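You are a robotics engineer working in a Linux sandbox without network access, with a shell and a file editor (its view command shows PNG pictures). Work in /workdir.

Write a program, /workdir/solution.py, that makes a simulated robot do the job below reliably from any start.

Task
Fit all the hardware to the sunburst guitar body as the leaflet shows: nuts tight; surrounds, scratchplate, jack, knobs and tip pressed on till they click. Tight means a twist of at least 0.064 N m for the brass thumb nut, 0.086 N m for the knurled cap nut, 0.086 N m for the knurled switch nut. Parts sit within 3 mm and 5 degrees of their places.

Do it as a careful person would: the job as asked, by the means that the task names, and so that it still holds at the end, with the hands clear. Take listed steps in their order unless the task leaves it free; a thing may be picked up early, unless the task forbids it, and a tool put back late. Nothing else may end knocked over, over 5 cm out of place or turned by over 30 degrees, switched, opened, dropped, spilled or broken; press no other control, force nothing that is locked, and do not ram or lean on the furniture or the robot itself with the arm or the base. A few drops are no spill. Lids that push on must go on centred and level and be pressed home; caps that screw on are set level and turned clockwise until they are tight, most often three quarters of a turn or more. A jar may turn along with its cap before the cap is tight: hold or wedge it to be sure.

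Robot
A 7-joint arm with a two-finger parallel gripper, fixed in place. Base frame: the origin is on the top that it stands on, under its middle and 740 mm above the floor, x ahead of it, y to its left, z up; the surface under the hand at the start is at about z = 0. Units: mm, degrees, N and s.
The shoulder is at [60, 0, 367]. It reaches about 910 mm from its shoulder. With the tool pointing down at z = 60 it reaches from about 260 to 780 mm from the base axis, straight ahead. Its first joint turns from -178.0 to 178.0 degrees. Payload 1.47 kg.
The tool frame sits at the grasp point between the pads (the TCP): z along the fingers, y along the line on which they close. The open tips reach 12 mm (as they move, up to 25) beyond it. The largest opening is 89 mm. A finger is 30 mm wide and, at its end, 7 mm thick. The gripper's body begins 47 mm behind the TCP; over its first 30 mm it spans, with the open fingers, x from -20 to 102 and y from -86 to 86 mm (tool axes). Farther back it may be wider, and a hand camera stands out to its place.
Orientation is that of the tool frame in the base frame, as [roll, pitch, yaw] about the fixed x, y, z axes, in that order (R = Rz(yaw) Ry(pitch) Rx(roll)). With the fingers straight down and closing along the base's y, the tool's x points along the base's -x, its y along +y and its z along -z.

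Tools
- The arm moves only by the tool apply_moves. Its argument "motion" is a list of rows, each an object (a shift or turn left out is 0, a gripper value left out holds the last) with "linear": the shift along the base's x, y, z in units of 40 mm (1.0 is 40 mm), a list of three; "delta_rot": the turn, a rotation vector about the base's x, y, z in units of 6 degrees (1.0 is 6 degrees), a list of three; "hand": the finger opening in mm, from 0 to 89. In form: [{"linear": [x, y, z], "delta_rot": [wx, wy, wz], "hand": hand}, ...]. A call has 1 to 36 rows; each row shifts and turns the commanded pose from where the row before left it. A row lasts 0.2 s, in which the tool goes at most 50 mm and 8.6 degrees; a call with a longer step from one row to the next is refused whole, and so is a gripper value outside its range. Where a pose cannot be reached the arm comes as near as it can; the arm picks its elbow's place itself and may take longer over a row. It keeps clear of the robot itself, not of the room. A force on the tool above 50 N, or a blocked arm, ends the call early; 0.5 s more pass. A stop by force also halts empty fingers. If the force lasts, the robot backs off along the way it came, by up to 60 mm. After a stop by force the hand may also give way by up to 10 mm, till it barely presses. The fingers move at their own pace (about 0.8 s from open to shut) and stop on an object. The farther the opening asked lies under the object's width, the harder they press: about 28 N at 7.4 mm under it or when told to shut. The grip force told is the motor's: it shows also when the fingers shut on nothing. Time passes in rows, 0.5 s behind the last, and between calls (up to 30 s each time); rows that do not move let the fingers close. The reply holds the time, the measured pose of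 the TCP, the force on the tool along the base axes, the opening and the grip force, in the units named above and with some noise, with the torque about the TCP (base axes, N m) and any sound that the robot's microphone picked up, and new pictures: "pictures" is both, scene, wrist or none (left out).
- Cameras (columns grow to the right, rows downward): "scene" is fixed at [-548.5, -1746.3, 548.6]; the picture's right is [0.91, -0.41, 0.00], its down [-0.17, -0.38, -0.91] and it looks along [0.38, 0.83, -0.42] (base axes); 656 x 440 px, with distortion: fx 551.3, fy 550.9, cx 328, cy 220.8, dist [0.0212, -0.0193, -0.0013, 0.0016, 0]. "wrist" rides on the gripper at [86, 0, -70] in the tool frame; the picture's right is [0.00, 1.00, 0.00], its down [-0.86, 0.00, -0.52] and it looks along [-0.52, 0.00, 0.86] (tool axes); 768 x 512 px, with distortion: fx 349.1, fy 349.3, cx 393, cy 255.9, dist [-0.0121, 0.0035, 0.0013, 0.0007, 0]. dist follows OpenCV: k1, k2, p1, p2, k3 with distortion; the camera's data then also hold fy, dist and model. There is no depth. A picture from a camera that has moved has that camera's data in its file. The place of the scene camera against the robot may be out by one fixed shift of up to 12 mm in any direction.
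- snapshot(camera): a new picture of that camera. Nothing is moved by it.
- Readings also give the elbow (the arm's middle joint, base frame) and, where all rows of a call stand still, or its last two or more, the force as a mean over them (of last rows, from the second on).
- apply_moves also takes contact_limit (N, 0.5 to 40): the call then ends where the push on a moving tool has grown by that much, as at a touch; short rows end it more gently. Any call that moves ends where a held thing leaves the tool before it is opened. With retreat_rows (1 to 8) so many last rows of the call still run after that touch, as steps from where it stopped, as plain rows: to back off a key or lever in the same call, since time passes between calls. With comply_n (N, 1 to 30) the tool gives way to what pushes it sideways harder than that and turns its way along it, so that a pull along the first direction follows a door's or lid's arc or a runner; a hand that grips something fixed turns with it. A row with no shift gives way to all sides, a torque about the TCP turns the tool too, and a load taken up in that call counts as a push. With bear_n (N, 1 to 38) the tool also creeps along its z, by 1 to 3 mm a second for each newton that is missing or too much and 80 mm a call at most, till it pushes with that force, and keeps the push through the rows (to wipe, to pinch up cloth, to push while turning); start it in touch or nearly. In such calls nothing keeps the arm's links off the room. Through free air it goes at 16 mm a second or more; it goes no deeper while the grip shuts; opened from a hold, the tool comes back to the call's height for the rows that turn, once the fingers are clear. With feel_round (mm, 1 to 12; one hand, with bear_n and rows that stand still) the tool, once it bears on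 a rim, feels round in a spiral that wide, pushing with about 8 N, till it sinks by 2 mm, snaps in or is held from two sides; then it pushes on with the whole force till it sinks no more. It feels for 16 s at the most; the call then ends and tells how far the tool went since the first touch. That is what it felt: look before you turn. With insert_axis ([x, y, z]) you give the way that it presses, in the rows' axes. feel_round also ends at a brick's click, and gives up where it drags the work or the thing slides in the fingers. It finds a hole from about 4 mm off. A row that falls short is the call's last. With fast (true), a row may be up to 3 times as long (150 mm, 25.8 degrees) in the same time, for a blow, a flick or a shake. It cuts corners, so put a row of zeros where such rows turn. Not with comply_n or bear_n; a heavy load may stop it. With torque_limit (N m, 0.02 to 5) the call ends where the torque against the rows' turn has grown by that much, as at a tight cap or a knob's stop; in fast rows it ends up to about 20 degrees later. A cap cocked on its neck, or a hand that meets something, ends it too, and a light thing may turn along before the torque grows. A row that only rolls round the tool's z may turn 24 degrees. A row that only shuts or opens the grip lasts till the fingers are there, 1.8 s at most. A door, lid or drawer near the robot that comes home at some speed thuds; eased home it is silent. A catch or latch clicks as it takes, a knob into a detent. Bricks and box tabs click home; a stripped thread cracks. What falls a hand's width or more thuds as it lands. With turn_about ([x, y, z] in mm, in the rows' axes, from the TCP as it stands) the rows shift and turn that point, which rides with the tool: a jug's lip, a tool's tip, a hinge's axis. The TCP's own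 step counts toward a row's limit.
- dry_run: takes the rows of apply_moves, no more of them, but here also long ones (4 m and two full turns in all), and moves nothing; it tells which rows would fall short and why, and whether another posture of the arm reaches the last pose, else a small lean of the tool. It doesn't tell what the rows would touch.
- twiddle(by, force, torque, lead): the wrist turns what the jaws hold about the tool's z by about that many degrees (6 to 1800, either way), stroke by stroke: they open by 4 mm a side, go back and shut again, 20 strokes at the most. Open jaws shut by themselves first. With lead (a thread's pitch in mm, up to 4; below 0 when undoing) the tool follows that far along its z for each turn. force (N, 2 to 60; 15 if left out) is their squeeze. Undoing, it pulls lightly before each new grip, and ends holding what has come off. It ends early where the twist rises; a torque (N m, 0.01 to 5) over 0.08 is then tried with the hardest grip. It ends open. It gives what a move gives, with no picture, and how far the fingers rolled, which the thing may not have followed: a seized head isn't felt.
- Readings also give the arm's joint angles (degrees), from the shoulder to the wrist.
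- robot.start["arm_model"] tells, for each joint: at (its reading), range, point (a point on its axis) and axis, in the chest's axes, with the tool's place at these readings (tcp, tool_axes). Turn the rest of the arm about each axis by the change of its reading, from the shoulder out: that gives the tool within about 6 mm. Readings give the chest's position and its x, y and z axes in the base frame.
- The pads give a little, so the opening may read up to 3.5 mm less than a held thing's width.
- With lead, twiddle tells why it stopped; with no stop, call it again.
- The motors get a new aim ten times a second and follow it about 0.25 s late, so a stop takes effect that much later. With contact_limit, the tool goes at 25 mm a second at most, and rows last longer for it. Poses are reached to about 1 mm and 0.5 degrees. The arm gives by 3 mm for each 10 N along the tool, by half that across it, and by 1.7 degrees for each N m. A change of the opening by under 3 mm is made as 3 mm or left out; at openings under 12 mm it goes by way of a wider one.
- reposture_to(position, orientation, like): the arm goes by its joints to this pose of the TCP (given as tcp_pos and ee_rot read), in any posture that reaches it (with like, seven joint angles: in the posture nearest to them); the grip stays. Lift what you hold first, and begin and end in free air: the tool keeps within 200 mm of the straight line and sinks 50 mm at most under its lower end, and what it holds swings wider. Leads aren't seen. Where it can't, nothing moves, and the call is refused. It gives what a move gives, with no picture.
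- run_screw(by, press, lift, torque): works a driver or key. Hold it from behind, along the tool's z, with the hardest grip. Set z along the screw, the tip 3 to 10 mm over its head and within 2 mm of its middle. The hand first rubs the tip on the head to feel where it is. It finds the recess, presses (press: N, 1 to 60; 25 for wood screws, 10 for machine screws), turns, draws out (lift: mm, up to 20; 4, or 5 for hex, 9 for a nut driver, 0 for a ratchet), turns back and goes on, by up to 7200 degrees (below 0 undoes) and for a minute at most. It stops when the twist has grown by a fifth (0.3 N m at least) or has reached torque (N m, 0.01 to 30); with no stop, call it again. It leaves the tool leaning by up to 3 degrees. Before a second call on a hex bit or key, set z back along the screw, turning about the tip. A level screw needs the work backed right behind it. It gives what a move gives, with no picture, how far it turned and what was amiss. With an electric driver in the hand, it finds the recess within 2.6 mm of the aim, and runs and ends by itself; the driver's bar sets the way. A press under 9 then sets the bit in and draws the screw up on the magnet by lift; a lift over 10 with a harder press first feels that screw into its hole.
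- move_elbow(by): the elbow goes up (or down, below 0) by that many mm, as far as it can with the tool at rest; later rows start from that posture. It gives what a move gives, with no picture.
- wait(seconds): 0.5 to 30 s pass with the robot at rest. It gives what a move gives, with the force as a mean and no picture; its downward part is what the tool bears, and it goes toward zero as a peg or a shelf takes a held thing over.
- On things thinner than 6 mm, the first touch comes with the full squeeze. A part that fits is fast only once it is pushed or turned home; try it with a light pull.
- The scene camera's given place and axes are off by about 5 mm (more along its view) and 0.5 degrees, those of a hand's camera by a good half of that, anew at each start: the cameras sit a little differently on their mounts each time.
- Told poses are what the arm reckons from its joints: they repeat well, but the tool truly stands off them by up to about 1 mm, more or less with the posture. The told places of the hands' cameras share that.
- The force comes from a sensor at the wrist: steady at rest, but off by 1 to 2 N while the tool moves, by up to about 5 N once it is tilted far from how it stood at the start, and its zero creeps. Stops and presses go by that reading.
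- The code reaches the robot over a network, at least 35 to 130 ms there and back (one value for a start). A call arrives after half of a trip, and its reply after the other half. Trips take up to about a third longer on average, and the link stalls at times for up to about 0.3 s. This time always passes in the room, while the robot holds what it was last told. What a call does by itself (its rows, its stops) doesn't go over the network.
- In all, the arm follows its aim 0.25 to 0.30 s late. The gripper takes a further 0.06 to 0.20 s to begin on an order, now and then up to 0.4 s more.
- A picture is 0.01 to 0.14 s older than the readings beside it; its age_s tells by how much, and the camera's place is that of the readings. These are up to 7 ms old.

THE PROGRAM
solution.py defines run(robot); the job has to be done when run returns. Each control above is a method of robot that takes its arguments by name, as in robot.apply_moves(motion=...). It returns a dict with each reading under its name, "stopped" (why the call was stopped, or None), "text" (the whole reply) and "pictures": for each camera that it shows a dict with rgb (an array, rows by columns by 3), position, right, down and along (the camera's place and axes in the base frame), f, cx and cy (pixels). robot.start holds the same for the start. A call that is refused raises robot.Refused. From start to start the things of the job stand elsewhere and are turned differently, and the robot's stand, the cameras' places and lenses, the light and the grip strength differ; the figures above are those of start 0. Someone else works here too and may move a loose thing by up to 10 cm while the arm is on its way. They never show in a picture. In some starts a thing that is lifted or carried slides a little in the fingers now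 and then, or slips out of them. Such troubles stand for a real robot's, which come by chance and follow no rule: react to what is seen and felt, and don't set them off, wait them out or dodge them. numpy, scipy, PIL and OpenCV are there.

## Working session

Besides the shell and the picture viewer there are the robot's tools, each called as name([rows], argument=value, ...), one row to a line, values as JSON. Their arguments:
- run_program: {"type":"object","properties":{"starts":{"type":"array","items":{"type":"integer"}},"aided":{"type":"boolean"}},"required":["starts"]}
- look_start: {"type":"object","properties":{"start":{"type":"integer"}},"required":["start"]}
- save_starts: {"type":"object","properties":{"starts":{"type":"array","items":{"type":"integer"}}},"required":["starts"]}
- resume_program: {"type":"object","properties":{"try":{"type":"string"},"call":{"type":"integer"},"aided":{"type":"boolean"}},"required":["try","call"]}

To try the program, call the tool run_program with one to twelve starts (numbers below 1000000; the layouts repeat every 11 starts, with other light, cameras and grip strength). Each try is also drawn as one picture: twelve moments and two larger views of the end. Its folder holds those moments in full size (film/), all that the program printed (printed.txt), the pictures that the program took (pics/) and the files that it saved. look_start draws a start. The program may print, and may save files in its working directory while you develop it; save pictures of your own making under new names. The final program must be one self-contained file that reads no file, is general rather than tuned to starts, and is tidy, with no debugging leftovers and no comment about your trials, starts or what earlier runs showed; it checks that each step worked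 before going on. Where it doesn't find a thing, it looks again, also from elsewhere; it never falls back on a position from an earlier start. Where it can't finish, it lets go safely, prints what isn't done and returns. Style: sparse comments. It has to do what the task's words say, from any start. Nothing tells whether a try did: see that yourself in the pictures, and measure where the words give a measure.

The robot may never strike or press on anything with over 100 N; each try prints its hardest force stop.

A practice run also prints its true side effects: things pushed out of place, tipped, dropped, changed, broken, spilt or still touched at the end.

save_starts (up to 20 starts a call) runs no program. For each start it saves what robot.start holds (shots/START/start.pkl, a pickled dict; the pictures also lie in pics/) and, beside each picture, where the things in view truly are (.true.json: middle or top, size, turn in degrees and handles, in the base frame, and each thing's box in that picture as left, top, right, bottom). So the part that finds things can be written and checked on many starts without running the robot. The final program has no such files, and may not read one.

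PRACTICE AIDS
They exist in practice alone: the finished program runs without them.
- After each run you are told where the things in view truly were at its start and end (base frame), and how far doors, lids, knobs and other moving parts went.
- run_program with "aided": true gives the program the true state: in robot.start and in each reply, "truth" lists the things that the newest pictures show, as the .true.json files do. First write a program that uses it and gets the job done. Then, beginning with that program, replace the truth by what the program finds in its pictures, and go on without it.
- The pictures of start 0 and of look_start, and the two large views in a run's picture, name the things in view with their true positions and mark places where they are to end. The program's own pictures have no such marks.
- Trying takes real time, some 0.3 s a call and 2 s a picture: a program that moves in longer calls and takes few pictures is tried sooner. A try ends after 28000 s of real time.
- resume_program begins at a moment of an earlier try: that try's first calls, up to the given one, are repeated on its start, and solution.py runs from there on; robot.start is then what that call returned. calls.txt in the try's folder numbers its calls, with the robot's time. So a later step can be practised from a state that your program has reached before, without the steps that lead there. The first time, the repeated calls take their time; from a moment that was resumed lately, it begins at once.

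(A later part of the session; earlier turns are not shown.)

```bash
cd /workdir; cat src/j_job.py dev/x10.py dev/hooks.py dev/lib.py
```

```text
# ---------------------------------------------------------------- the job

class Fitter(Handler):
    dragged = 0.

    def aim(self, seat, spin):
        """Looks at the seat and the held part; gives the tool's pose with the part on its seat."""
        view = self.arm.look()
        if not self.see_held(view):
            raise Setback(f'the {seat.kind.name} has turned in the fingers')
        self.sight(view, seat.place.p, [(self.held.shape, self.arm.pose @ self.held.pose)])
        return self.body @ seat.place @ spin @ self.held.pose.inv()

    def insert(self, seat, way):
        """Lowers the held part onto its seat; gives how far above its place it stays."""
        arm = self.arm
        self.go(way)
        spin = Pose(R=((self.body @ seat.place).inv() @ way.goal @ self.held.pose).R)
        spin = flat(0, 0, 0, round(spin.yaw / (seat.kind.period or 1)) * (seat.kind.period or 1))
        for _ in range(3):
            home = self.aim(seat, spin)
            arm.move(home.shifted(Z * (seat.entry + 16)), stride=12)
            self.check_grip()
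            home = self.aim(seat, spin)
            arm.move(home.shifted(Z * (seat.entry + 5)), stride=6)
            arm.touch(home.shifted(Z * (seat.drop - 1.5 * (not seat.drop))), 4)
            self.check_grip()
            if arm.pose.p[2] - home.p[2] > max(seat.drop + 2, seat.entry - 6):
                arm.feel()
                self.check_grip()
            if arm.pose.p[2] - home.p[2] < max(seat.entry - 4.5, 2.5) or (seat.thread and self.start_thread()):
                return home
            self.leave(way)
        raise Setback(f'the {seat.kind.name} does not go onto its seat')

    def start_thread(self):
        """Turns the held nut a little under a light push; tells whether it then stands a light pull."""
        arm = self.arm
        arm.move(Pose(arm.pose.p, turn(Z, -45) @ arm.pose.R), bear_n=4)
        return not arm.touch(arm.pose.shifted(Z * 5), 3)

    def screw(self, seat, home):
        """Turns the nut in strokes about the yaw of the tool's home pose; tells whether it came tight."""
        arm, (pitch, torque), width = self.arm, seat.thread, seat.kind.band.width
        low, yaw = vec(*home.p[:2], TOP + seat.place.p[2] + seat.kind.tips[0] + reach(width)), facing(home.R)[0]
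        for _ in range(round((seat.drop / pitch + 4) * 180 / SWEEP)):
            if arm.twist(max(wrap(facing(arm.pose.R)[0] - yaw) + SWEEP, 20), pitch, torque):
                return True
            if arm.width < width + 2:
                break
            miss = low - arm.pose.p
            arm.move(Pose(arm.pose.p + miss * (np.abs(miss) > (1.5, 1.5, 0.8)), pointing(yaw + SWEEP)))
        return False

    def push(self, depth=20.):
        """A firm, slow push downward; tells whether it clicked."""
        arm = self.arm
        arm.touch(arm.pose.shifted(-Z * depth), 38 - np.clip(arm.force[2], 0, 30), 1.2)
        return arm.clicked()

    def press(self, seat, point, opening):
        """Presses with the fingertips on a point of the seated part; tells whether it clicked."""
        arm, point = self.arm, self.body(point)
        way = self.way_to_press(point, opening)
        if not way:
            raise Setback(f'the fingers cannot get onto the {seat.kind.name}')
        arm.hand(opening)
        self.go(way)
        self.descend(way, way.goal.shifted(Z * seat.drop), 4, beyond=seat.drop + 3)
        clicked = arm.clicked() or self.push()
        self.leave(way)
        return clicked

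    def gap(self, seat):
        """How far above its place the part is seen to sit; None if it isn't seen there."""
        view = self.arm.look()
        self.sight(view, seat.place.p, [(seat.kind.shape, self.body @ seat.place)])
        others = [(shape, self.body @ pose) for shape, pose in self.mounted()]
        found = [fit(Group([(seat.kind.shape, seat.place)]), self.body.shifted(Z * z), [view], (4, 3, 2), np.eye(6)[[2]], others)
                 for z in np.arange(-2, seat.entry, 2.)]
        pose, score = max(found, key=lambda fitted: fitted[1])
        return pose.p[2] - TOP if score > 0.2 else None

    def mount(self, seat):
        arm = self.arm
        way = self.fetch(seat)
        home = self.insert(seat, way)
        fast = arm.clicked() or not (seat.thread or seat.click)
        if seat.thread:
            fast = self.screw(seat, home)
        elif not fast and not seat.drop:
            fast = self.push()
        self.held = None
        arm.hand(way.opening)
        self.leave(way)
        if seat.click and not fast:
            fast = self.press(seat, *seat.press)
        self.gap(seat)
        if not fast:
            raise GiveUp(f'the {seat.kind.name} is not fast')
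        self.fitted.append(seat)

    def reachable(self, seat, body):
        """Whether the part could be fitted with the guitar lying so. What is pressed has to be over the mat."""
        kind, band = seat.kind, seat.kind.band
        middle = band.line[0] * [1, 1, 0] + Z * (kind.tips[1] + reach(band.width))
        tools = (Pose(middle + turn(Z, side) @ X * slide, pointing(side))
                 for side in band.sides[:2 if kind.period == 360 else 1] for slide in {0, band.slide, -band.slide})
        point = body(seat.press[0])
        if seat.click and not (self.frame.local(point)[0] > MAT[:, 0].min() + 10 and self.way_to_press(point, seat.press[1], body)):
            return False
        return any(self.way_to_seat(seat, tool, body) for tool in tools)

    def make_room(self, seat):
        """Slides the guitar along its length where the robot's stand is in the way of this seat, if possible once for the next few."""
        @functools.cache
        def serves(seat, target):
            return self.reachable(seat, self.body.shifted(self.body.R @ X * (target - self.dragged)))

        if serves(seat, self.dragged):
            return
        if sum(fitted.kind.name == 'cap nut' for fitted in self.fitted) == 2:
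            for count, target in itertools.product((3, 2, 1), sorted(range(-200, 71, 10), key=abs)):
                seats = SEATS[len(self.fitted):][:count]
                if (all(serves(seat, near) for seat in seats for near in (target, target - 10 * np.sign(target)))
                        and self.drag(target - self.dragged)):
                    return
        raise Setback(f'the place of the {seat.kind.name} is out of reach')

    def drag(self, distance):
        """Slides the guitar by its tailpiece; tells whether there was a way to do so."""
        arm, step = self.arm, self.body.R @ X * distance
        skin = self.body(np.vstack([BODY_SKIN[::3]] + [pose(shape.skin[::3]) for shape, pose in self.mounted()]))
        swept = cKDTree(np.vstack([skin + step * share for share in np.linspace(0, 1, 2 + int(abs(distance) / 12))]))
        if swept.query(np.vstack([self.fixed] + [thing.skin for thing in self.things() if not thing.kind]))[0].min() < 3:
            return False
        for _ in range(4):
            blocking = [part for part in self.loose if swept.query(part.skin)[0].min() < 12]
            if blocking:
                self.shift(*blocking)
        handle, moved = self.body([-90, 0, 5.5 + reach(18)]), self.body.shifted(step)
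        for yaw in sorted(self.body.yaw + vec(90, -90), key=lambda yaw: abs(wrap(yaw - azimuth(handle)))):
            start, end = Pose(handle, pointing(yaw)), Pose(handle + step, pointing(yaw))
            way, back = self.way_down(start, 30, self.cloud(start.p, 330)), self.way_down(end, 30, self.cloud(end.p, 330, body=moved))
            if way and back and all(self.hand_gap(start.shifted(step * share / 8), 30, self.fixed, 0) > 4 for share in range(8)):
                way.joints = self.stance(*way.poses, end, back.top)
                if way.joints is not None:
                    break
        else:
            return False
        arm.hand(30)
        self.go(way)
        self.sight(arm.look(), vec(-90, 0, 0))
        start = Pose(self.body([-90, 0, 5.5 + reach(18)]), start.R)
        if self.descend(way, start) < 3:
            arm.hand(0)
            if 14 < arm.width < 21:
                arm.move(start.shifted(step), stride=6)
            arm.hand(30)
        gone = (arm.pose.p - start.p) @ unit(step) * np.sign(distance)
        arm.rise(max(way.top.p[2], back.top.p[2]) - arm.pose.p[2])
        self.body, self.dragged = self.body.shifted(self.body.R @ X * gone), self.dragged + gone
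        self.spot_guitar()
        if abs(gone - distance) > 10:
            raise Setback('the guitar did not slide')
        return True

    def recover(self):
        """Frees the hand after a setback, and looks for what it has lost."""
        if self.held:
            self.lay(np.clip(facing(self.held.pose.inv().R)[1], *LEANS))
        if self.lost is not None:
            point, self.lost = self.lost * [1, 1, 0], None
            self.look_about(point, 130)

    def fit_part(self, seat):
        reason = None
        for _ in range(8):
            try:
                self.recover()
                self.make_room(seat)
                return self.mount(seat)
            except Setback as setback:
                reason = setback
        raise GiveUp(reason)
UPTO = 20
_rec = Fitter.recover; NREC = [0]
def rec(j):
    NREC[0] += bool(j.held or j.lost is not None)
    if NREC[0] > 2: raise RuntimeError('too many recoveries')
    _rec(j)
Fitter.recover = rec
@guarded
def run(robot):
    j = JOB[0] = Fitter(Arm(robot))
    if robot.start['time'] > 5: resume(j, robot)
    else:
        j.find_guitar(); j.take_stock(); checkpoint(j)
    for seat in SEATS[len(j.fitted):UPTO]:
        say('==', seat.kind.name)
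        j.fit_part(seat); checkpoint(j)

# ---- development hooks
import pickle, time, traceback, sys, os, functools
np.set_printoptions(suppress=True, precision=1, linewidth=190)
LOG = []; TAG = ['']; JOB = [None]; CALLS = [0]
_out = open('out.txt', 'w'); _raw = open('raw.txt', 'w')
def say(*a):
    print(*a, file=_out, flush=True); print('##', *a, file=_raw, flush=True)
_look = Arm.look
def look(self):
    v = _look(self); j = JOB[0]
    pic = dict(self.reply['pictures']['wrist'])
    LOG.append(dict(tag=TAG[0], pic=pic, width=self.width, q=self.joints, p=self.pose.p, R=self.pose.R, truth=self.reply.get('truth'), mount=self.mount.copy(), time=self.reply['time'],
                    body=j and j.body and (j.body.p, j.body.R), held=j and j.held and (j.held.kind.name, j.held.pose.p, j.held.pose.R), n=j and len(j.fitted)))
    v.index = len(LOG) - 1
    pic['rgb'] = cv2.imencode('.png', pic['rgb'])[1]
    return v
Arm.look = look
def save(): pickle.dump(LOG, open('log.pkl', 'wb'))
class Spy:
    def __init__(s, r): s.r, s.start, s.Refused = r, r.start, r.Refused
    def __getattr__(s, n):
        f = getattr(s.r, n)
        def g(**k):
            CALLS[0] += n != 'dry_run'
            try: r = f(**k)
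            except s.Refused as e: print(CALLS[0], n, 'REFUSED', e, file=_raw); raise
            m = k.get('motion', []); o = {a: b for a, b in k.items() if a not in ('motion', 'like', 'orientation', 'position')}
            d = sum((np.array(x.get('linear', [0, 0, 0])) * 40 for x in m), np.zeros(3))
            t = ' ; '.join(l for l in r['text'].split('\n') if not re.match(r'(time|tcp_pos|ee_rot|wrist_force|moment|width|grasp_force|joint angles|elbow|chest|mean force|truth|picture|New pic|joints allow)', l))
            t = t.replace('the force on the tool changed by as much as was asked', 'CONTACT'); t = re.sub('; the commanded pose now lies[^;]*', '', t)
            if 'tcp_pos' in r:
                b = JOB[0] and JOB[0].body; p = b.local(r['tcp_pos']) if b else vec(*r['tcp_pos'])
                print(CALLS[0], f"t{r['time']:.0f}", n[:5], len(m), d if d.any() else '', m[0].get('hand', '') if m else '', o or '', '->', p, vec(*r['ee_rot']), 'F', vec(*r['wrist_force']), 'Mz', r['moment'][2], 'w', r['width'], t[:300], np.round(r['joint angles']).astype(int) if n != 'apply_moves' else '', file=_raw, flush=True)
            else: print(CALLS[0], n, t[:200], file=_raw, flush=True)
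            return r
        return g
def state(j):
    P = lambda p: p and (p.p, p.R)
    return dict(mount=j.arm.mount, frame=P(j.frame), body=P(j.body), tray=j.tray and P(j.tray.pose), white=j.white, n=len(j.fitted), extra={k: v for k, v in vars(j).items() if isinstance(v, (int, float))},
                loose=[(p.kind.name, P(p.pose), p.merit, p.score) for p in j.loose], time=j.arm.reply['time'])
def restore(j, s):
    j.arm.mount = s['mount']; j.settle(Pose(*s['frame']).shifted(Z * TOP)); j.body = Pose(*s['body']); j.white = s['white']; vars(j).update(s['extra'])
    j.tray = Part(None, Pose(*s['tray']), TRAY); j.fitted = SEATS[:s['n']]
    for n, p, m, sc in s['loose']:
        j.loose.append(Part(KINDS[n], Pose(*p))); j.loose[-1].merit, j.loose[-1].score = m, sc
CK = []
def checkpoint(j):
    CK.append(state(j)); pickle.dump(CK, open('ck.pkl', 'wb')); say(f'CK n={len(j.fitted)} t={CK[-1]["time"]} call={CALLS[0]}')
def resume(j, robot):
    import glob
    for f in sorted(glob.glob('/workdir/runs/*/ck.pkl'))[::-1]:
        for s in pickle.load(open(f, 'rb')):
            if abs(s['time'] - robot.start['time']) < 0.06: restore(j, s); say('resumed', f, s['n']); return True
    raise RuntimeError('no checkpoint at %s' % robot.start['time'])
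TN={'brass thumb nut':'thumb nut','knurled cap nut':'cap nut','knurled switch nut':'switch nut','black switch washer':'washer','gold volume knob':'gold knob','black tone knob':'black knob','amber switch tip':'tip','round jack cup':'jack','guitar bridge':'bridge','guitar tailpiece':'tailpiece','nickel humbucker':'nickel pickup','black humbucker':'black pickup','cream pickup surround':'surround','blue block battery':'battery','cream scratchplate':'scratchplate'}
def tr(j, kind, c):
    T = [t for t in (LOG[-1]['truth'] or []) if TN.get(t['name']) == kind.name] if LOG else []
    if not T: return ''
    t = min(T, key=lambda t: norm(vec(*t['centre']) - c))
    return f"[true-est {(vec(*t['centre']) - c) @ j.body.R} t{t.get('tilt')}]"
def spy(cls, name, after):
    f = getattr(cls, name)
    @functools.wraps(f)
    def g(j, *a, **k):
        old = TAG[0]; TAG[0] = name
        try: r = f(j, *a, **k)
        except (Setback, GiveUp) as e:
            if not hasattr(e, 'said'): e.said = 1; say(f'  !! {name} t{j.arm.reply["time"]:.0f} v{len(LOG)-1}:', e)
            raise
        finally: TAG[0] = old
        m = after(j, r, *a, **k)
        if m: say(f'  {name}', m)
        return r
    setattr(cls, name, g)
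spy(Scout, 'inspect', lambda j, r, p: f'v{len(LOG)-1} {p.kind.name} ' + (f'{j.frame.local(r.centre)} t{r.pose.tilt:.0f} s{r.score:.2f} {tr(j, r.kind, r.centre)}' if r else 'GONE'))
spy(Scout, 'take_stock', lambda j, r, *a: f'{len(j.loose)} missing {[k.name for k in j.missing()]}')
spy(Scout, 'look_about', lambda j, r, p, h: f'v{len(LOG)-1} {j.frame.local(p)} missing {[k.name for k in j.missing()]}')
spy(Scout, 'spot_guitar', lambda j, r: f'{j.frame.local(j.body.p)} {wrap(j.body.yaw - j.frame.yaw):.1f}')
spy(Handler, 'take', lambda j, r, p, g, w: f'{p.kind.name} lean {facing(w.goal.R)[1]:.0f}>{g.lean:.0f} roll {wrap(facing(w.goal.R)[0]-azimuth(w.goal.p)):.0f} bite {g.bite:.1f} w{j.arm.width} miss {j.held.pose.p - g.tool.inv().p}')
spy(Handler, 'lay', lambda j, r, l: f'{j.frame.local(j.loose[-1].centre)} t{j.loose[-1].pose.tilt:.0f}')
spy(Fitter, 'aim', lambda j, r, s, sp: f'v{len(LOG)-1} held {j.held.pose.p} t{(j.arm.pose @ j.held.pose).tilt:.1f} s{j.held.score:.2f} {tr(j, s.kind, j.arm.pose(j.held.centre))} body {j.frame.local(j.body.p)[:2]} {wrap(j.body.yaw - j.frame.yaw):.2f} s{j.sighted:.2f}')
spy(Fitter, 'insert', lambda j, r, s, w: f'off {(j.arm.pose.p - r.p) @ j.body.R} F{j.arm.force} clicked {j.arm.clicked()}')
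spy(Fitter, 'screw', lambda j, r, s, h: f'{r} off {(j.arm.pose.p - h.p) @ j.body.R}')
spy(Fitter, 'push', lambda j, r, *a: f'{r} F{j.arm.force} tip h {j.arm.pose.p[2] - TOP - reach(j.arm.width):.1f}')
spy(Fitter, 'gap', lambda j, r, s: f'v{len(LOG)-1} {r and round(r, 1)} {tr(j, s.kind, (j.body @ s.place)(s.kind.shape.centre))}')
spy(Fitter, 'drag', lambda j, r, d: f'{d:.0f} {r} dragged {j.dragged:.1f}')
spy(Fitter, 'make_room', lambda *a: '')
spy(Fitter, 'mount', lambda *a: '')
spy(Fitter, 'start_thread', lambda j, r: f'{r}')
spy(Handler, 'leave', lambda *a: '')
def guarded(f):
    def run(robot):
        t = time.time()
        if 'arm_model' not in robot.start:
            robot.start['arm_model'] = pickle.load(open('/workdir/shots/0/start.pkl', 'rb'))['arm_model']
        try: f(Spy(robot))
        except Exception: say(traceback.format_exc()); print('CRASH', traceback.format_exc()[-200:])
        say('real time', round(time.time() - t)); save()
    return run
import glob, pickle, json, time, os
_src = ''.join(open(f).read() for f in sorted(glob.glob('/workdir/src/*.py')))
_src=_src.replace('self.spacing, solids = spacing, list(solids)','self.solids=solids; self.spacing, solids = spacing, list(solids); self._h=hollows; self._l=list(lines)+([(cone[1],circle(cone[3]))] if cone else [])')
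open('/workdir/dev/_all.py','w').write(_src)
exec(compile(_src, '/workdir/dev/_all.py', 'exec'))
def load(path, mount=np.zeros(6)):
    L = pickle.load(open(path, 'rb'))
    return L, [View(l['pic'], l.get('width', 88.8), mount) for l in L]
def vw(l):
    pic=dict(l['pic'])
    if pic['rgb'].ndim<3: pic['rgb']=cv2.imdecode(pic['rgb'],1)
    v=View(pic,l['width'],l['mount']); v.l=l; v.arm=Pose(l['p'],l['R']); v.body=l.get('body') and Pose(*l['body']); return v
def rlog(r): return pickle.load(open(glob.glob(f'/workdir/runs/{r}*/log.pkl')[0],'rb'))
def crop(view, centre, half_mm, size=300, items=(), label=''):
    uv = view.project(centre); k = size / 2 / (half_mm * view.scale(centre))
    M = np.array([[k, 0, size / 2 - k * uv[0]], [0, k, size / 2 - k * uv[1]]])
    im = cv2.warpAffine(view.rgb[:, :, ::-1].copy(), M, (size, size), flags=cv2.INTER_CUBIC)
    for it in items:
        _, px, _, _ = view.outline(it[0], it[1])
        for p in px @ M[:, :2].T + M[:, 2]:
            cv2.circle(im, (int(p[0] * 16), int(p[1] * 16)), 12, it[2] if len(it) > 2 else (0, 255, 0), -1, cv2.LINE_AA, 4)
    if label: cv2.putText(im, label, (3, 14), 0, .45, (0, 255, 255), 1, cv2.LINE_AA)
    return im
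def sheet(ims, cols, name='t'):
    ims = list(ims)
    while len(ims) % cols: ims.append(ims[0] * 0)
    cv2.imwrite(f'/workdir/pics/{name}.jpg', np.vstack([np.hstack(ims[i:i + cols]) for i in range(0, len(ims), cols)]), [1, 90])
np.set_printoptions(suppress=True, precision=2, linewidth=170)
def loadG(path):
    L, V = load(path); m, p, R = L[0]['G']
    for v in V: v.calibrate(m)
    return L, V, Pose(p, R)
def mosaic(V, G, ur, vr, z, cell, grid=100):
    P = plane(G, ur, vr, z - TOP, cell); best = np.zeros(P.shape[:2]); im = np.zeros(P.shape, 'u1')
    for v in V:
        px = v.project(P); d = v.pose.p - P; w = np.minimum(v.clearance(px) / 10, 1) * (d[..., 2] / np.linalg.norm(d, axis=-1)) ** 2 / d[..., 2]
        m = w > best; im[m] = v.sample(px, v.rgb)[m]; best[m] = w[m]
    im = im[::-1, :, ::-1].copy()
    for u in range(math.ceil(ur[0] / grid) * grid, ur[1], grid):
        for w in range(math.ceil(vr[0] / grid) * grid, vr[1], grid):
            c = (int((u - ur[0]) / cell), int((vr[1] - w) / cell)); cv2.circle(im, c, 1, (0, 255, 0), -1)
            if w < vr[0] + grid: cv2.putText(im, str(u), c, 0, .4, (0, 255, 0))
            if u < ur[0] + grid: cv2.putText(im, str(w), c, 0, .4, (0, 255, 0))
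    return im
exec(open('/workdir/dev/common.py').read())
def rims(shape, pose, views, span=3):
    "per rim: outward offset and height offset suggested by the pictures"
    hol = [(z, o) for z0, z1, o in shape._h for z in (z0, z1)]
    for kind, z, o in [('s', z, o) for z0, z1, o in shape.solids for z in (z0, z1)] + [('h',) + h for h in hol] + [('l',) + l for l in shape._l]:
        p, t = resample(o, 1.); p = np.c_[p, np.full(len(p), z)]; n = np.c_[t[:, 1], -t[:, 0], 0 * t[:, 0]]; t = np.c_[t, 0 * t[:, 0]]
        A, b, w = [], [], []
        for v in views:
            way = unit(pose.local(v.pose.p) - p); seen = ~shape.holds(p[:, None] + way[:, None] * shape.MARCH[:, None]).any(1)
            px = v.project(pose(p)); seen &= v.clearance(px) > 2
            if seen.sum() < 3: continue
            nn = unit(v.project(pose(p + .1 * t)) - px)[:, ::-1] * [1, -1]
            off, wo = v.match(px[seen], nn[seen], span)
            A.append(np.c_[((v.project(pose(p + n)) - px) * nn).sum(1), ((v.project(pose(p + Z)) - px) * nn).sum(1)][seen]); b.append(off); w.append(wo)
        if not A: continue
        A, b, w = np.vstack(A), np.concatenate(b), np.concatenate(w); x = np.zeros(2)
        for _ in range(6):
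            ww = w / (1 + ((b - A @ x) / .7) ** 2); x = np.linalg.solve(A.T @ (A * ww[:, None]) + np.eye(2), A.T @ (ww * b))
        print(f'   {kind} z={z} size={np.ptp(o,axis=0)} c={o.mean(0)} n={len(b)} worth={ww.mean():.2f} dr={x[0]:.2f} dz={x[1]:.2f}')
class FakeRobot:
    class Refused(Exception): pass
    def __init__(s, n=0):
        s.start = pickle.load(open(f'/workdir/shots/{n}/start.pkl', 'rb'))
def fake_arm(n=0):
    a = Arm(FakeRobot(n)); a.n = 0
    def jump(j, p): a.joints, a.pose, a.aim = j, p, p; a.n += 1; return True
    def move(*p, **k): a.joints = a.posture(p[-1], seed=a.joints); a.pose = a.aim = p[-1]; return True
    a.jump, a.move, a.look = jump, move, lambda: (a.pose, a.joints, a.n)
    return a
TT = pickle.load(open('/workdir/dev/truth.pkl', 'rb'))
def survey(s):
    L, V, G = loadG(f'/workdir/runs/020_start{s}/log.pkl'); f = f'/workdir/dev/cal{s}.pkl'
    if not os.path.exists(f):
        m, G, _ = calibrate(V[2:8], G, np.zeros(6)); pickle.dump((m, G.p, G.R), open(f, 'wb'))
    m, p, R = pickle.load(open(f, 'rb'))
    for v in V: v.calibrate(m)
    return V[2:], Pose(p, R)
def best_views(V, c, n=3, margin=12):
    return sorted([v for v in V if v.clearance(v.project(c)) > margin], key=lambda v: norm(v.pose.p - c))[:n]
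TN={'brass thumb nut':'thumb nut','knurled cap nut':'cap nut','knurled switch nut':'switch nut','black switch washer':'washer','gold volume knob':'gold knob','black tone knob':'black knob','amber switch tip':'tip','round jack cup':'jack','guitar bridge':'bridge','guitar tailpiece':'tailpiece','nickel humbucker':'nickel pickup','black humbucker':'black pickup','cream pickup surround':'surround','blue block battery':'battery','cream scratchplate':'scratchplate'}
def truth_parts(s):
    T=[dict(t,kind=TN[t['name']]) for t in TT[s%11] if t['name'] in TN]
    if s%11==2: T.append(dict(kind='jack',centre=[274.5,-9,11],tilt=0,yaw=0))
    return T
def fake_bench(s, cls=None):
    V,G=survey(s); a=fake_arm(s); b=(cls or Planner)(a); b.settle(G)
    F,tp,tR,white=pickle.load(open(f'/workdir/dev/found{s}.pkl','rb')); b.white=white; b.tray=Part(None,flat(*tp[:2],0,Pose(tp,tR).yaw),TRAY)
    b.loose=[Part(KINDS[n],Pose(p,R)) for n,p,R,m in F]
    for p in b.loose:
        if not p.kind.period:
            t=p.pose.tilt; t=0 if t<7 else 180 if t>173 else t; p.pose.R=turn(Z,heading(p.pose.axis))@turn(Y,t)
        b.ground(p)
    return b
```

```bash
cd /workdir; cat src/d_find.py src/d_search.py
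```

```text
# ---------------------------------------------------------------- finding the guitar, calibrating the camera

def plane(frame, x_range, y_range, z, cell):
    x, y = np.meshgrid(np.arange(*x_range, cell), np.arange(*y_range, cell))
    return frame(np.stack([x, y, np.full(x.shape, float(z))], -1))


def find_body(views):
    """Looks for a bright sheet with dark cavities on a dark mat; the guess whose edges fit best wins."""
    cell, half = 4., 280
    grid = plane(Pose(), (-600, 900), (-800, 900), TOP, cell)
    red, seen = np.zeros((2,) + grid.shape[:2], np.float32)
    for view in views:
        pixels = view.project(grid)
        clear = view.clearance(pixels) > 1
        red += np.log(np.minimum(view.sample(pixels, view.rgb)[..., 0], 170) + 20.) * clear
        seen += clear
    red = np.where(seen > 0, red / np.maximum(seen, 1), red.sum() / seen.sum()).astype(np.float32)
    regions = ((2, [box(400, 280, 8, -4)]), (0, [BODY]), (1, [BODY * 0.8]), (3, CAVITIES))
    guesses = []
    for yaw in range(0, 360, 3):
        labels = np.zeros((int(2 * half / cell) + 1,) * 2, np.uint8)
        for label, outlines in regions:
            for outline in outlines:
                corners = (outline @ turn(Z, yaw)[:2, :2].T + half) / cell
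                cv2.fillPoly(labels, [np.round(corners * 16).astype(np.int32)], label, shift=4)
        template = sum(weight * (labels == n) / (labels == n).sum() for n, weight in ((1, 1), (2, -0.4), (3, -0.6)))
        _, score, _, (i, j) = cv2.minMaxLoc(cv2.filter2D(red, -1, template.astype(np.float32)))
        guesses.append((score, yaw, grid[j, i]))
    peaks = [guess for i, guess in enumerate(guesses) if guess[0] >= max(guesses[i - 1][0], guesses[(i + 1) % 120][0])]
    fits = []
    for _, yaw, point in sorted(peaks, key=lambda guess: -guess[0])[:5]:
        each = [fit(OPENINGS, flat(*point, yaw), [view], (10, 7, 4, 3, 2), np.eye(6)[[0, 1, 5]]) for view in views
                if view.clearance(view.project(point)) > 25]
        fits += each
    body, score = max(fits, key=lambda found: found[1], default=(None, 0))
    return body if score > 0.5 else None


def calibrate(views, body, mount):
    """Solves for the camera's mount and the body's pose together, from views of the body's openings."""
    state = np.r_[mount, body.p[:2], body.yaw]

    def placed(state):
        return flat(state[6], state[7], TOP, state[8])

    def errors(state, found):
        rows = [state[:3] / 3, state[3:6] * 2]
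        for view, points, targets, normals, weights in found:
            view.calibrate(state[:6], mask=False)
            rows.append(((view.project(placed(state)(points)) - targets) * normals).sum(1) * weights)
        return np.concatenate(rows)

    for span in (12, 8, 5, 3, 2):
        found = []
        for view in views:
            view.calibrate(state[:6], mask=False)
            points, pixels, normals, weights = view.outline(OPENINGS, placed(state))
            if len(points) > 8:
                offsets, worth = view.match(pixels, normals, span)
                found.append((view, placed(state).local(points), pixels + normals * offsets[:, None], normals,
                              np.sqrt(weights * worth)))
        state = least_squares(errors, state, args=(found,), loss='cauchy', f_scale=span / 4, max_nfev=10).x
    miss = float(np.median(np.abs(errors(state, found))))
    for view in views:
        view.calibrate(state[:6])
    return state[:6], placed(state), miss


# ---------------------------------------------------------------- finding the loose parts

class Part:
    def __init__(self, kind, pose, shape=None):
        self.kind, self.shape, self.pose = kind, shape or kind.shape, pose
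        self.score = self.merit = 0.

    @property
    def centre(self):
        return self.pose(self.shape.centre)

    @property
    def skin(self):
        return self.pose(self.shape.skin)

    @property
    def foot(self):
        return self.pose(self.shape.points)[:, 2].min()


def nearest_views(views, point, count=4):
    seeing = [view for view in views if view.clearance(view.project(point)) > 8 * view.scale(point)]
    return sorted(seeing, key=lambda view: norm(view.pose.p - point))[:count]


def cues(points, views, white):
    """For each cue, the share of the points' looks that show it. White is the bench's own colour."""
    found = [np.zeros((0, 4))]
    for view, chosen in zip(views, points):
        pixels = view.project(chosen)
        pixels = pixels[view.clearance(pixels) > 2]
        if len(pixels):
            colour = view.sample(pixels[None], view.rgb)[0] + 5.
            red, green, blue = np.log(colour / white).T
            found.append(np.c_[blue - green < -0.33, blue - green > 0.45, red - green > 0.19, colour[:, 1] < 0.45 * view.grey])
    found = np.vstack(found)
    return dict(zip(('warm', 'blue', 'red', 'dark'), found.sum(0) / max(len(found), 1)))


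def off_colour(part, views, white):
    shape, points = part.shape, []
    for view in views:
        way = unit(part.pose.local(view.pose.p) - shape.flesh)
        facing = shape.holds(shape.flesh - 2 * way) | shape.holds(shape.flesh - way)
        facing &= ~shape.holds(shape.flesh[:, None] + way[:, None] * shape.MARCH[:, None]).any(1)
        points.append(part.pose(shape.flesh[facing]))
    shares = cues(points, views, white)
    return sum(max(low - shares[cue], shares[cue] - high, 0) for cue, (low, high) in part.kind.tints.items())


def overlap(a, b):
    """The larger share of either thing that lies within the other."""
    if norm(a.centre - b.centre) > a.shape.radius + b.shape.radius or not len(b.shape.bulk):
        return 0.
    return max(p.shape.covers(p.pose.local(q.pose(q.shape.bulk))).mean() for p, q in ((a, b), (b, a)))


class Relief:
    """The pictures' edges laid over each other on level planes, where a true edge lines up at its own height."""
    CELL, RISE, BORDER = 1.5, 2.5, 42

    def __init__(self, views, frame, x_range, y_range, supports=9):
        self.supports, layers = supports, supports + 12
        pad = vec(-1, 1) * self.BORDER * self.CELL
        self.grid = plane(frame, x_range + pad, y_range + pad, 0, self.CELL)
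        self.frame, self.corner = frame, frame.local(self.grid[0, 0])
        self.open = np.ones(np.array(self.grid.shape[:2]) - 2 * self.BORDER, np.uint8)
        field = np.zeros((layers,) + self.grid.shape[:2], np.complex64)
        total = np.full(field.shape, 1e-3, np.float32)
        for view in views:
            offset = self.grid[::8, ::8] - view.pose.p
            nearness = (200 / np.linalg.norm(offset, axis=2)) ** 4 * (view.clearance(view.project(self.grid[::8, ::8])) > 0)
            rows, columns = np.nonzero(nearness > 0.04)
            if len(rows) < 4:
                continue
            window = np.s_[rows.min() * 8:rows.max() * 8 + 8, columns.min() * 8:columns.max() * 8 + 8]
            grid = self.grid[window]
            weight = (200 / np.maximum(np.linalg.norm(grid - view.pose.p, axis=2), 170)) ** 4
            low, high = (view.project(grid + Z * z).astype(np.float32) for z in (0, self.RISE * layers))
            depth = view.pose.local(grid)[..., 2:].astype(np.float32)
            top = view.pose.local(grid + Z * self.RISE * layers)[..., 2:].astype(np.float32)
            for k in range(layers):
                share = k / layers
                pixels = low + (high - low) * (share * top / (share * top + (1 - share) * depth))
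                sheet = view.sample(pixels)
                dx, dy = (cv2.Sobel(sheet, -1, i, 1 - i, scale=1 / 8) for i in (1, 0))
                xx, yy, xy = (cv2.transform(a * b, np.ones((1, 3), np.float32)) for a, b in ((dx, dx), (dy, dy), (dx, dy)))
                clear = weight * (view.sample(pixels, view.margin) > 4)
                field[k][window] += (yy - xx - 2j * xy) * (clear / (xx + yy + 9 ** 2))
                total[k][window] += clear
        field /= total
        self.answers = [(np.clip((field * np.exp(-2j * math.pi * o / 8)).real, 0, 1) * 255).astype(np.uint8) for o in range(8)]

    def cells(self, points):
        return np.round((points - self.corner) / [self.CELL, self.CELL, self.RISE]).astype(int)

    def erase(self, thing):
        """Takes out the edges that a known thing accounts for."""
        i, j, k = self.cells(self.frame.local(thing.pose(thing.shape.points))).T
        for answer in self.answers:
            for a, b, c in zip(np.maximum(k - 1, 0), j - 1, i - 1):
                answer[a:a + 3, b:b + 3, c:c + 3] = 0

    def bar(self, outline, outside=False):
        corners = self.cells(self.frame.local(outline))[:, :2] - self.BORDER
        self.open &= cv2.fillPoly(np.zeros_like(self.open), [corners.astype(np.int32)], 1) == outside

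    def respond(self, shape, R):
        """How well the shape, so turned, matches at each place and support; also where its origin then lies."""
        eyes = [R.T @ turn(Z, side) @ vec(130, 0, 300) for side in (45, 135, 225, 315)]
        points, tangents = (np.vstack(arrays) @ R.T for arrays in zip(*[shape.edges(eye) for eye in eyes]))
        origin = -(R @ shape.centre * [1, 1, 0] + Z * (shape.points @ R.T)[:, 2].min())
        chosen = np.random.default_rng(0).permutation(np.nonzero(np.abs(tangents[:, 2]) < 0.6)[0])[:50 + int(shape.radius)]
        cells = np.round((points[chosen] + origin) / [self.CELL, self.CELL, self.RISE]).astype(int) + [self.BORDER, self.BORDER, 0]
        ways = np.round(np.arctan2(tangents[chosen, 1], tangents[chosen, 0]) * 8 / math.pi).astype(int) % 8
        rows, columns = self.open.shape
        total = np.zeros((self.supports, rows, columns), np.uint16)
        for (i, j, k), way in zip(cells, ways):
            total += self.answers[way][k:k + self.supports, j:j + rows, i:i + columns]
        return total, len(ways) * 255, origin

    def propose(self, shape, turns, count):
        """The best places of the shape, in any of these turns."""
        found = []
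        for R in turns:
            total, full, origin = self.respond(shape, R)
            best = total.max(0) * self.open
            rows, columns = np.nonzero((best == cv2.dilate(best, np.ones((5, 5)))) & (best > 0.15 * full))
            for n in np.argsort(-best[rows, columns].astype(int))[:count]:
                j, i = rows[n], columns[n]
                spot = self.grid[j + self.BORDER, i + self.BORDER] + Z * self.RISE * total[:, j, i].argmax()
                found.append((best[j, i] / full, spot, Pose(spot + self.frame.R @ origin, self.frame.R @ R)))
        kept = []
        for guess in sorted(found, key=lambda guess: -guess[0]):
            if len(kept) < count and all(norm((guess[1] - other[1])[:2]) > 4 for other in kept):
                kept.append(guess)
        return [guess[2] for guess in kept]


def turns(kind, tilt):
    if kind.period:
        return [turn(Z, yaw) for yaw in range(0, kind.period, 5)]
    return [turn(Z, side) @ turn(Y, tilt) for side in range(0, 360, 360 if tilt % 180 == 0 else 45 if tilt < 45 else 15)]


def refine(part, views, loose, spans=(5, 4, 3, 2, 2), others=()):
    """Fits the part to the pictures; unless it is loose it keeps its tilt."""
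    if part.kind.period:
        spins = np.eye(3) if loose else [Z]
    else:
        spins = part.pose.R.T[:2] if loose else np.zeros((0, 3))
    free = np.vstack([np.eye(6)[:3], np.c_[np.zeros((len(spins), 3)), spins]])
    part.pose, part.score = fit(part.shape, part.pose, views, spans, free, others, (0.05,) * 3 + (0.02,) * 3)
    return part


def polish(part, views):
    """Fits a part afresh from many starts. A round one counts as level unless a tilt fits clearly better."""
    kind, centre = part.kind, part.centre
    if kind.period:
        starts = [(part.pose.shifted(part.pose.R @ step), False) for step in (0 * X, 4 * X, -4 * X, 5 * Y, -5 * Y)]
    else:
        slopes = [(heading(part.pose.axis), part.pose.tilt)]
        for tilt in kind.tilts:
            slopes += [(0, tilt)] if tilt % 180 == 0 else itertools.product(range(0, 360, 60 if tilt < 45 else 30), (tilt - 8, tilt + 7))
        ways = [(turn(Z, side) @ turn(Y, tilt), 1 < tilt < 179) for side, tilt in slopes]
        starts = [(Pose(centre - R @ part.shape.centre, R), loose) for R, loose in ways]
    guesses = [(refine(Part(kind, pose), views, loose, (8, 6, 4)), loose) for pose, loose in starts]
    guesses.sort(key=lambda guess: -guess[0].score - (not guess[1]))
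    guesses = [(refine(guess, views, loose, (4, 3, 2, 2)), loose) for guess, loose in guesses[:8]]
    best = max(guesses, key=lambda guess: guess[0].score * (7 < guess[0].pose.tilt < 173 if guess[1] else 1.12))[0]
    if not kind.period:
        best.pose.R = turn(Z, heading(best.pose.axis)) @ turn(Y, best.pose.tilt)
    return best


def appraise(part, views, white):
    """A part's merit grows with the share and the length of its edges that are found, in the right colours."""
    length = np.mean([view.outline(part.shape, part.pose)[3].sum() for view in views] or [0]) * part.shape.spacing
    part.merit = (part.score - 0.2 - off_colour(part, views, white)) * length ** 0.3
    return part


def scan(relief, views, white, wanted, known, floor):
    """Finds the wanted kinds, the plainest first. No part lies within another, nor above the floor without a bearer."""
    wanted, found = list(wanted), []

    def free(part, most):
        return all(overlap(part, other) < most for other in known + found)

    def borne(part):
        return part.foot < floor + 6 or any(other.shape.covers(other.pose.local(part.skin - Z * depth)).any()
                                            for other in known + found if other.shape in (TRAY, SCRATCHPLATE) for depth in (1.5, 4))

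    for thing in known:
        relief.erase(thing)
    for least in (1.3, 0.7, 0.15):
        guesses = []
        for kind in dict.fromkeys(wanted):
            for tilt in kind.tilts:
                likely = (Part(kind, pose) for pose in relief.propose(kind.shape, turns(kind, tilt), 50))
                likely = (part for part in likely if free(part, 0.35)
                          and off_colour(part, nearest_views(views, part.centre), white) < 0.25)
                for part in itertools.islice(likely, 4 * wanted.count(kind) + 4):
                    near = nearest_views(views, part.centre)
                    appraise(refine(part, near, tilt % 180 != 0), near, white)
                    part.merit -= 0.08 * (tilt != 0) + 0.4 * (tilt > 45 and kind.tints is PALE)
                    guesses.append(part)
        for part in sorted(guesses, key=lambda part: -part.merit):
            if part.merit > least + 0.7 * (not borne(part)) and part.kind in wanted and free(part, 0.2):
                wanted.remove(part.kind)
                found.append(part)
                relief.erase(part)
    return found
```

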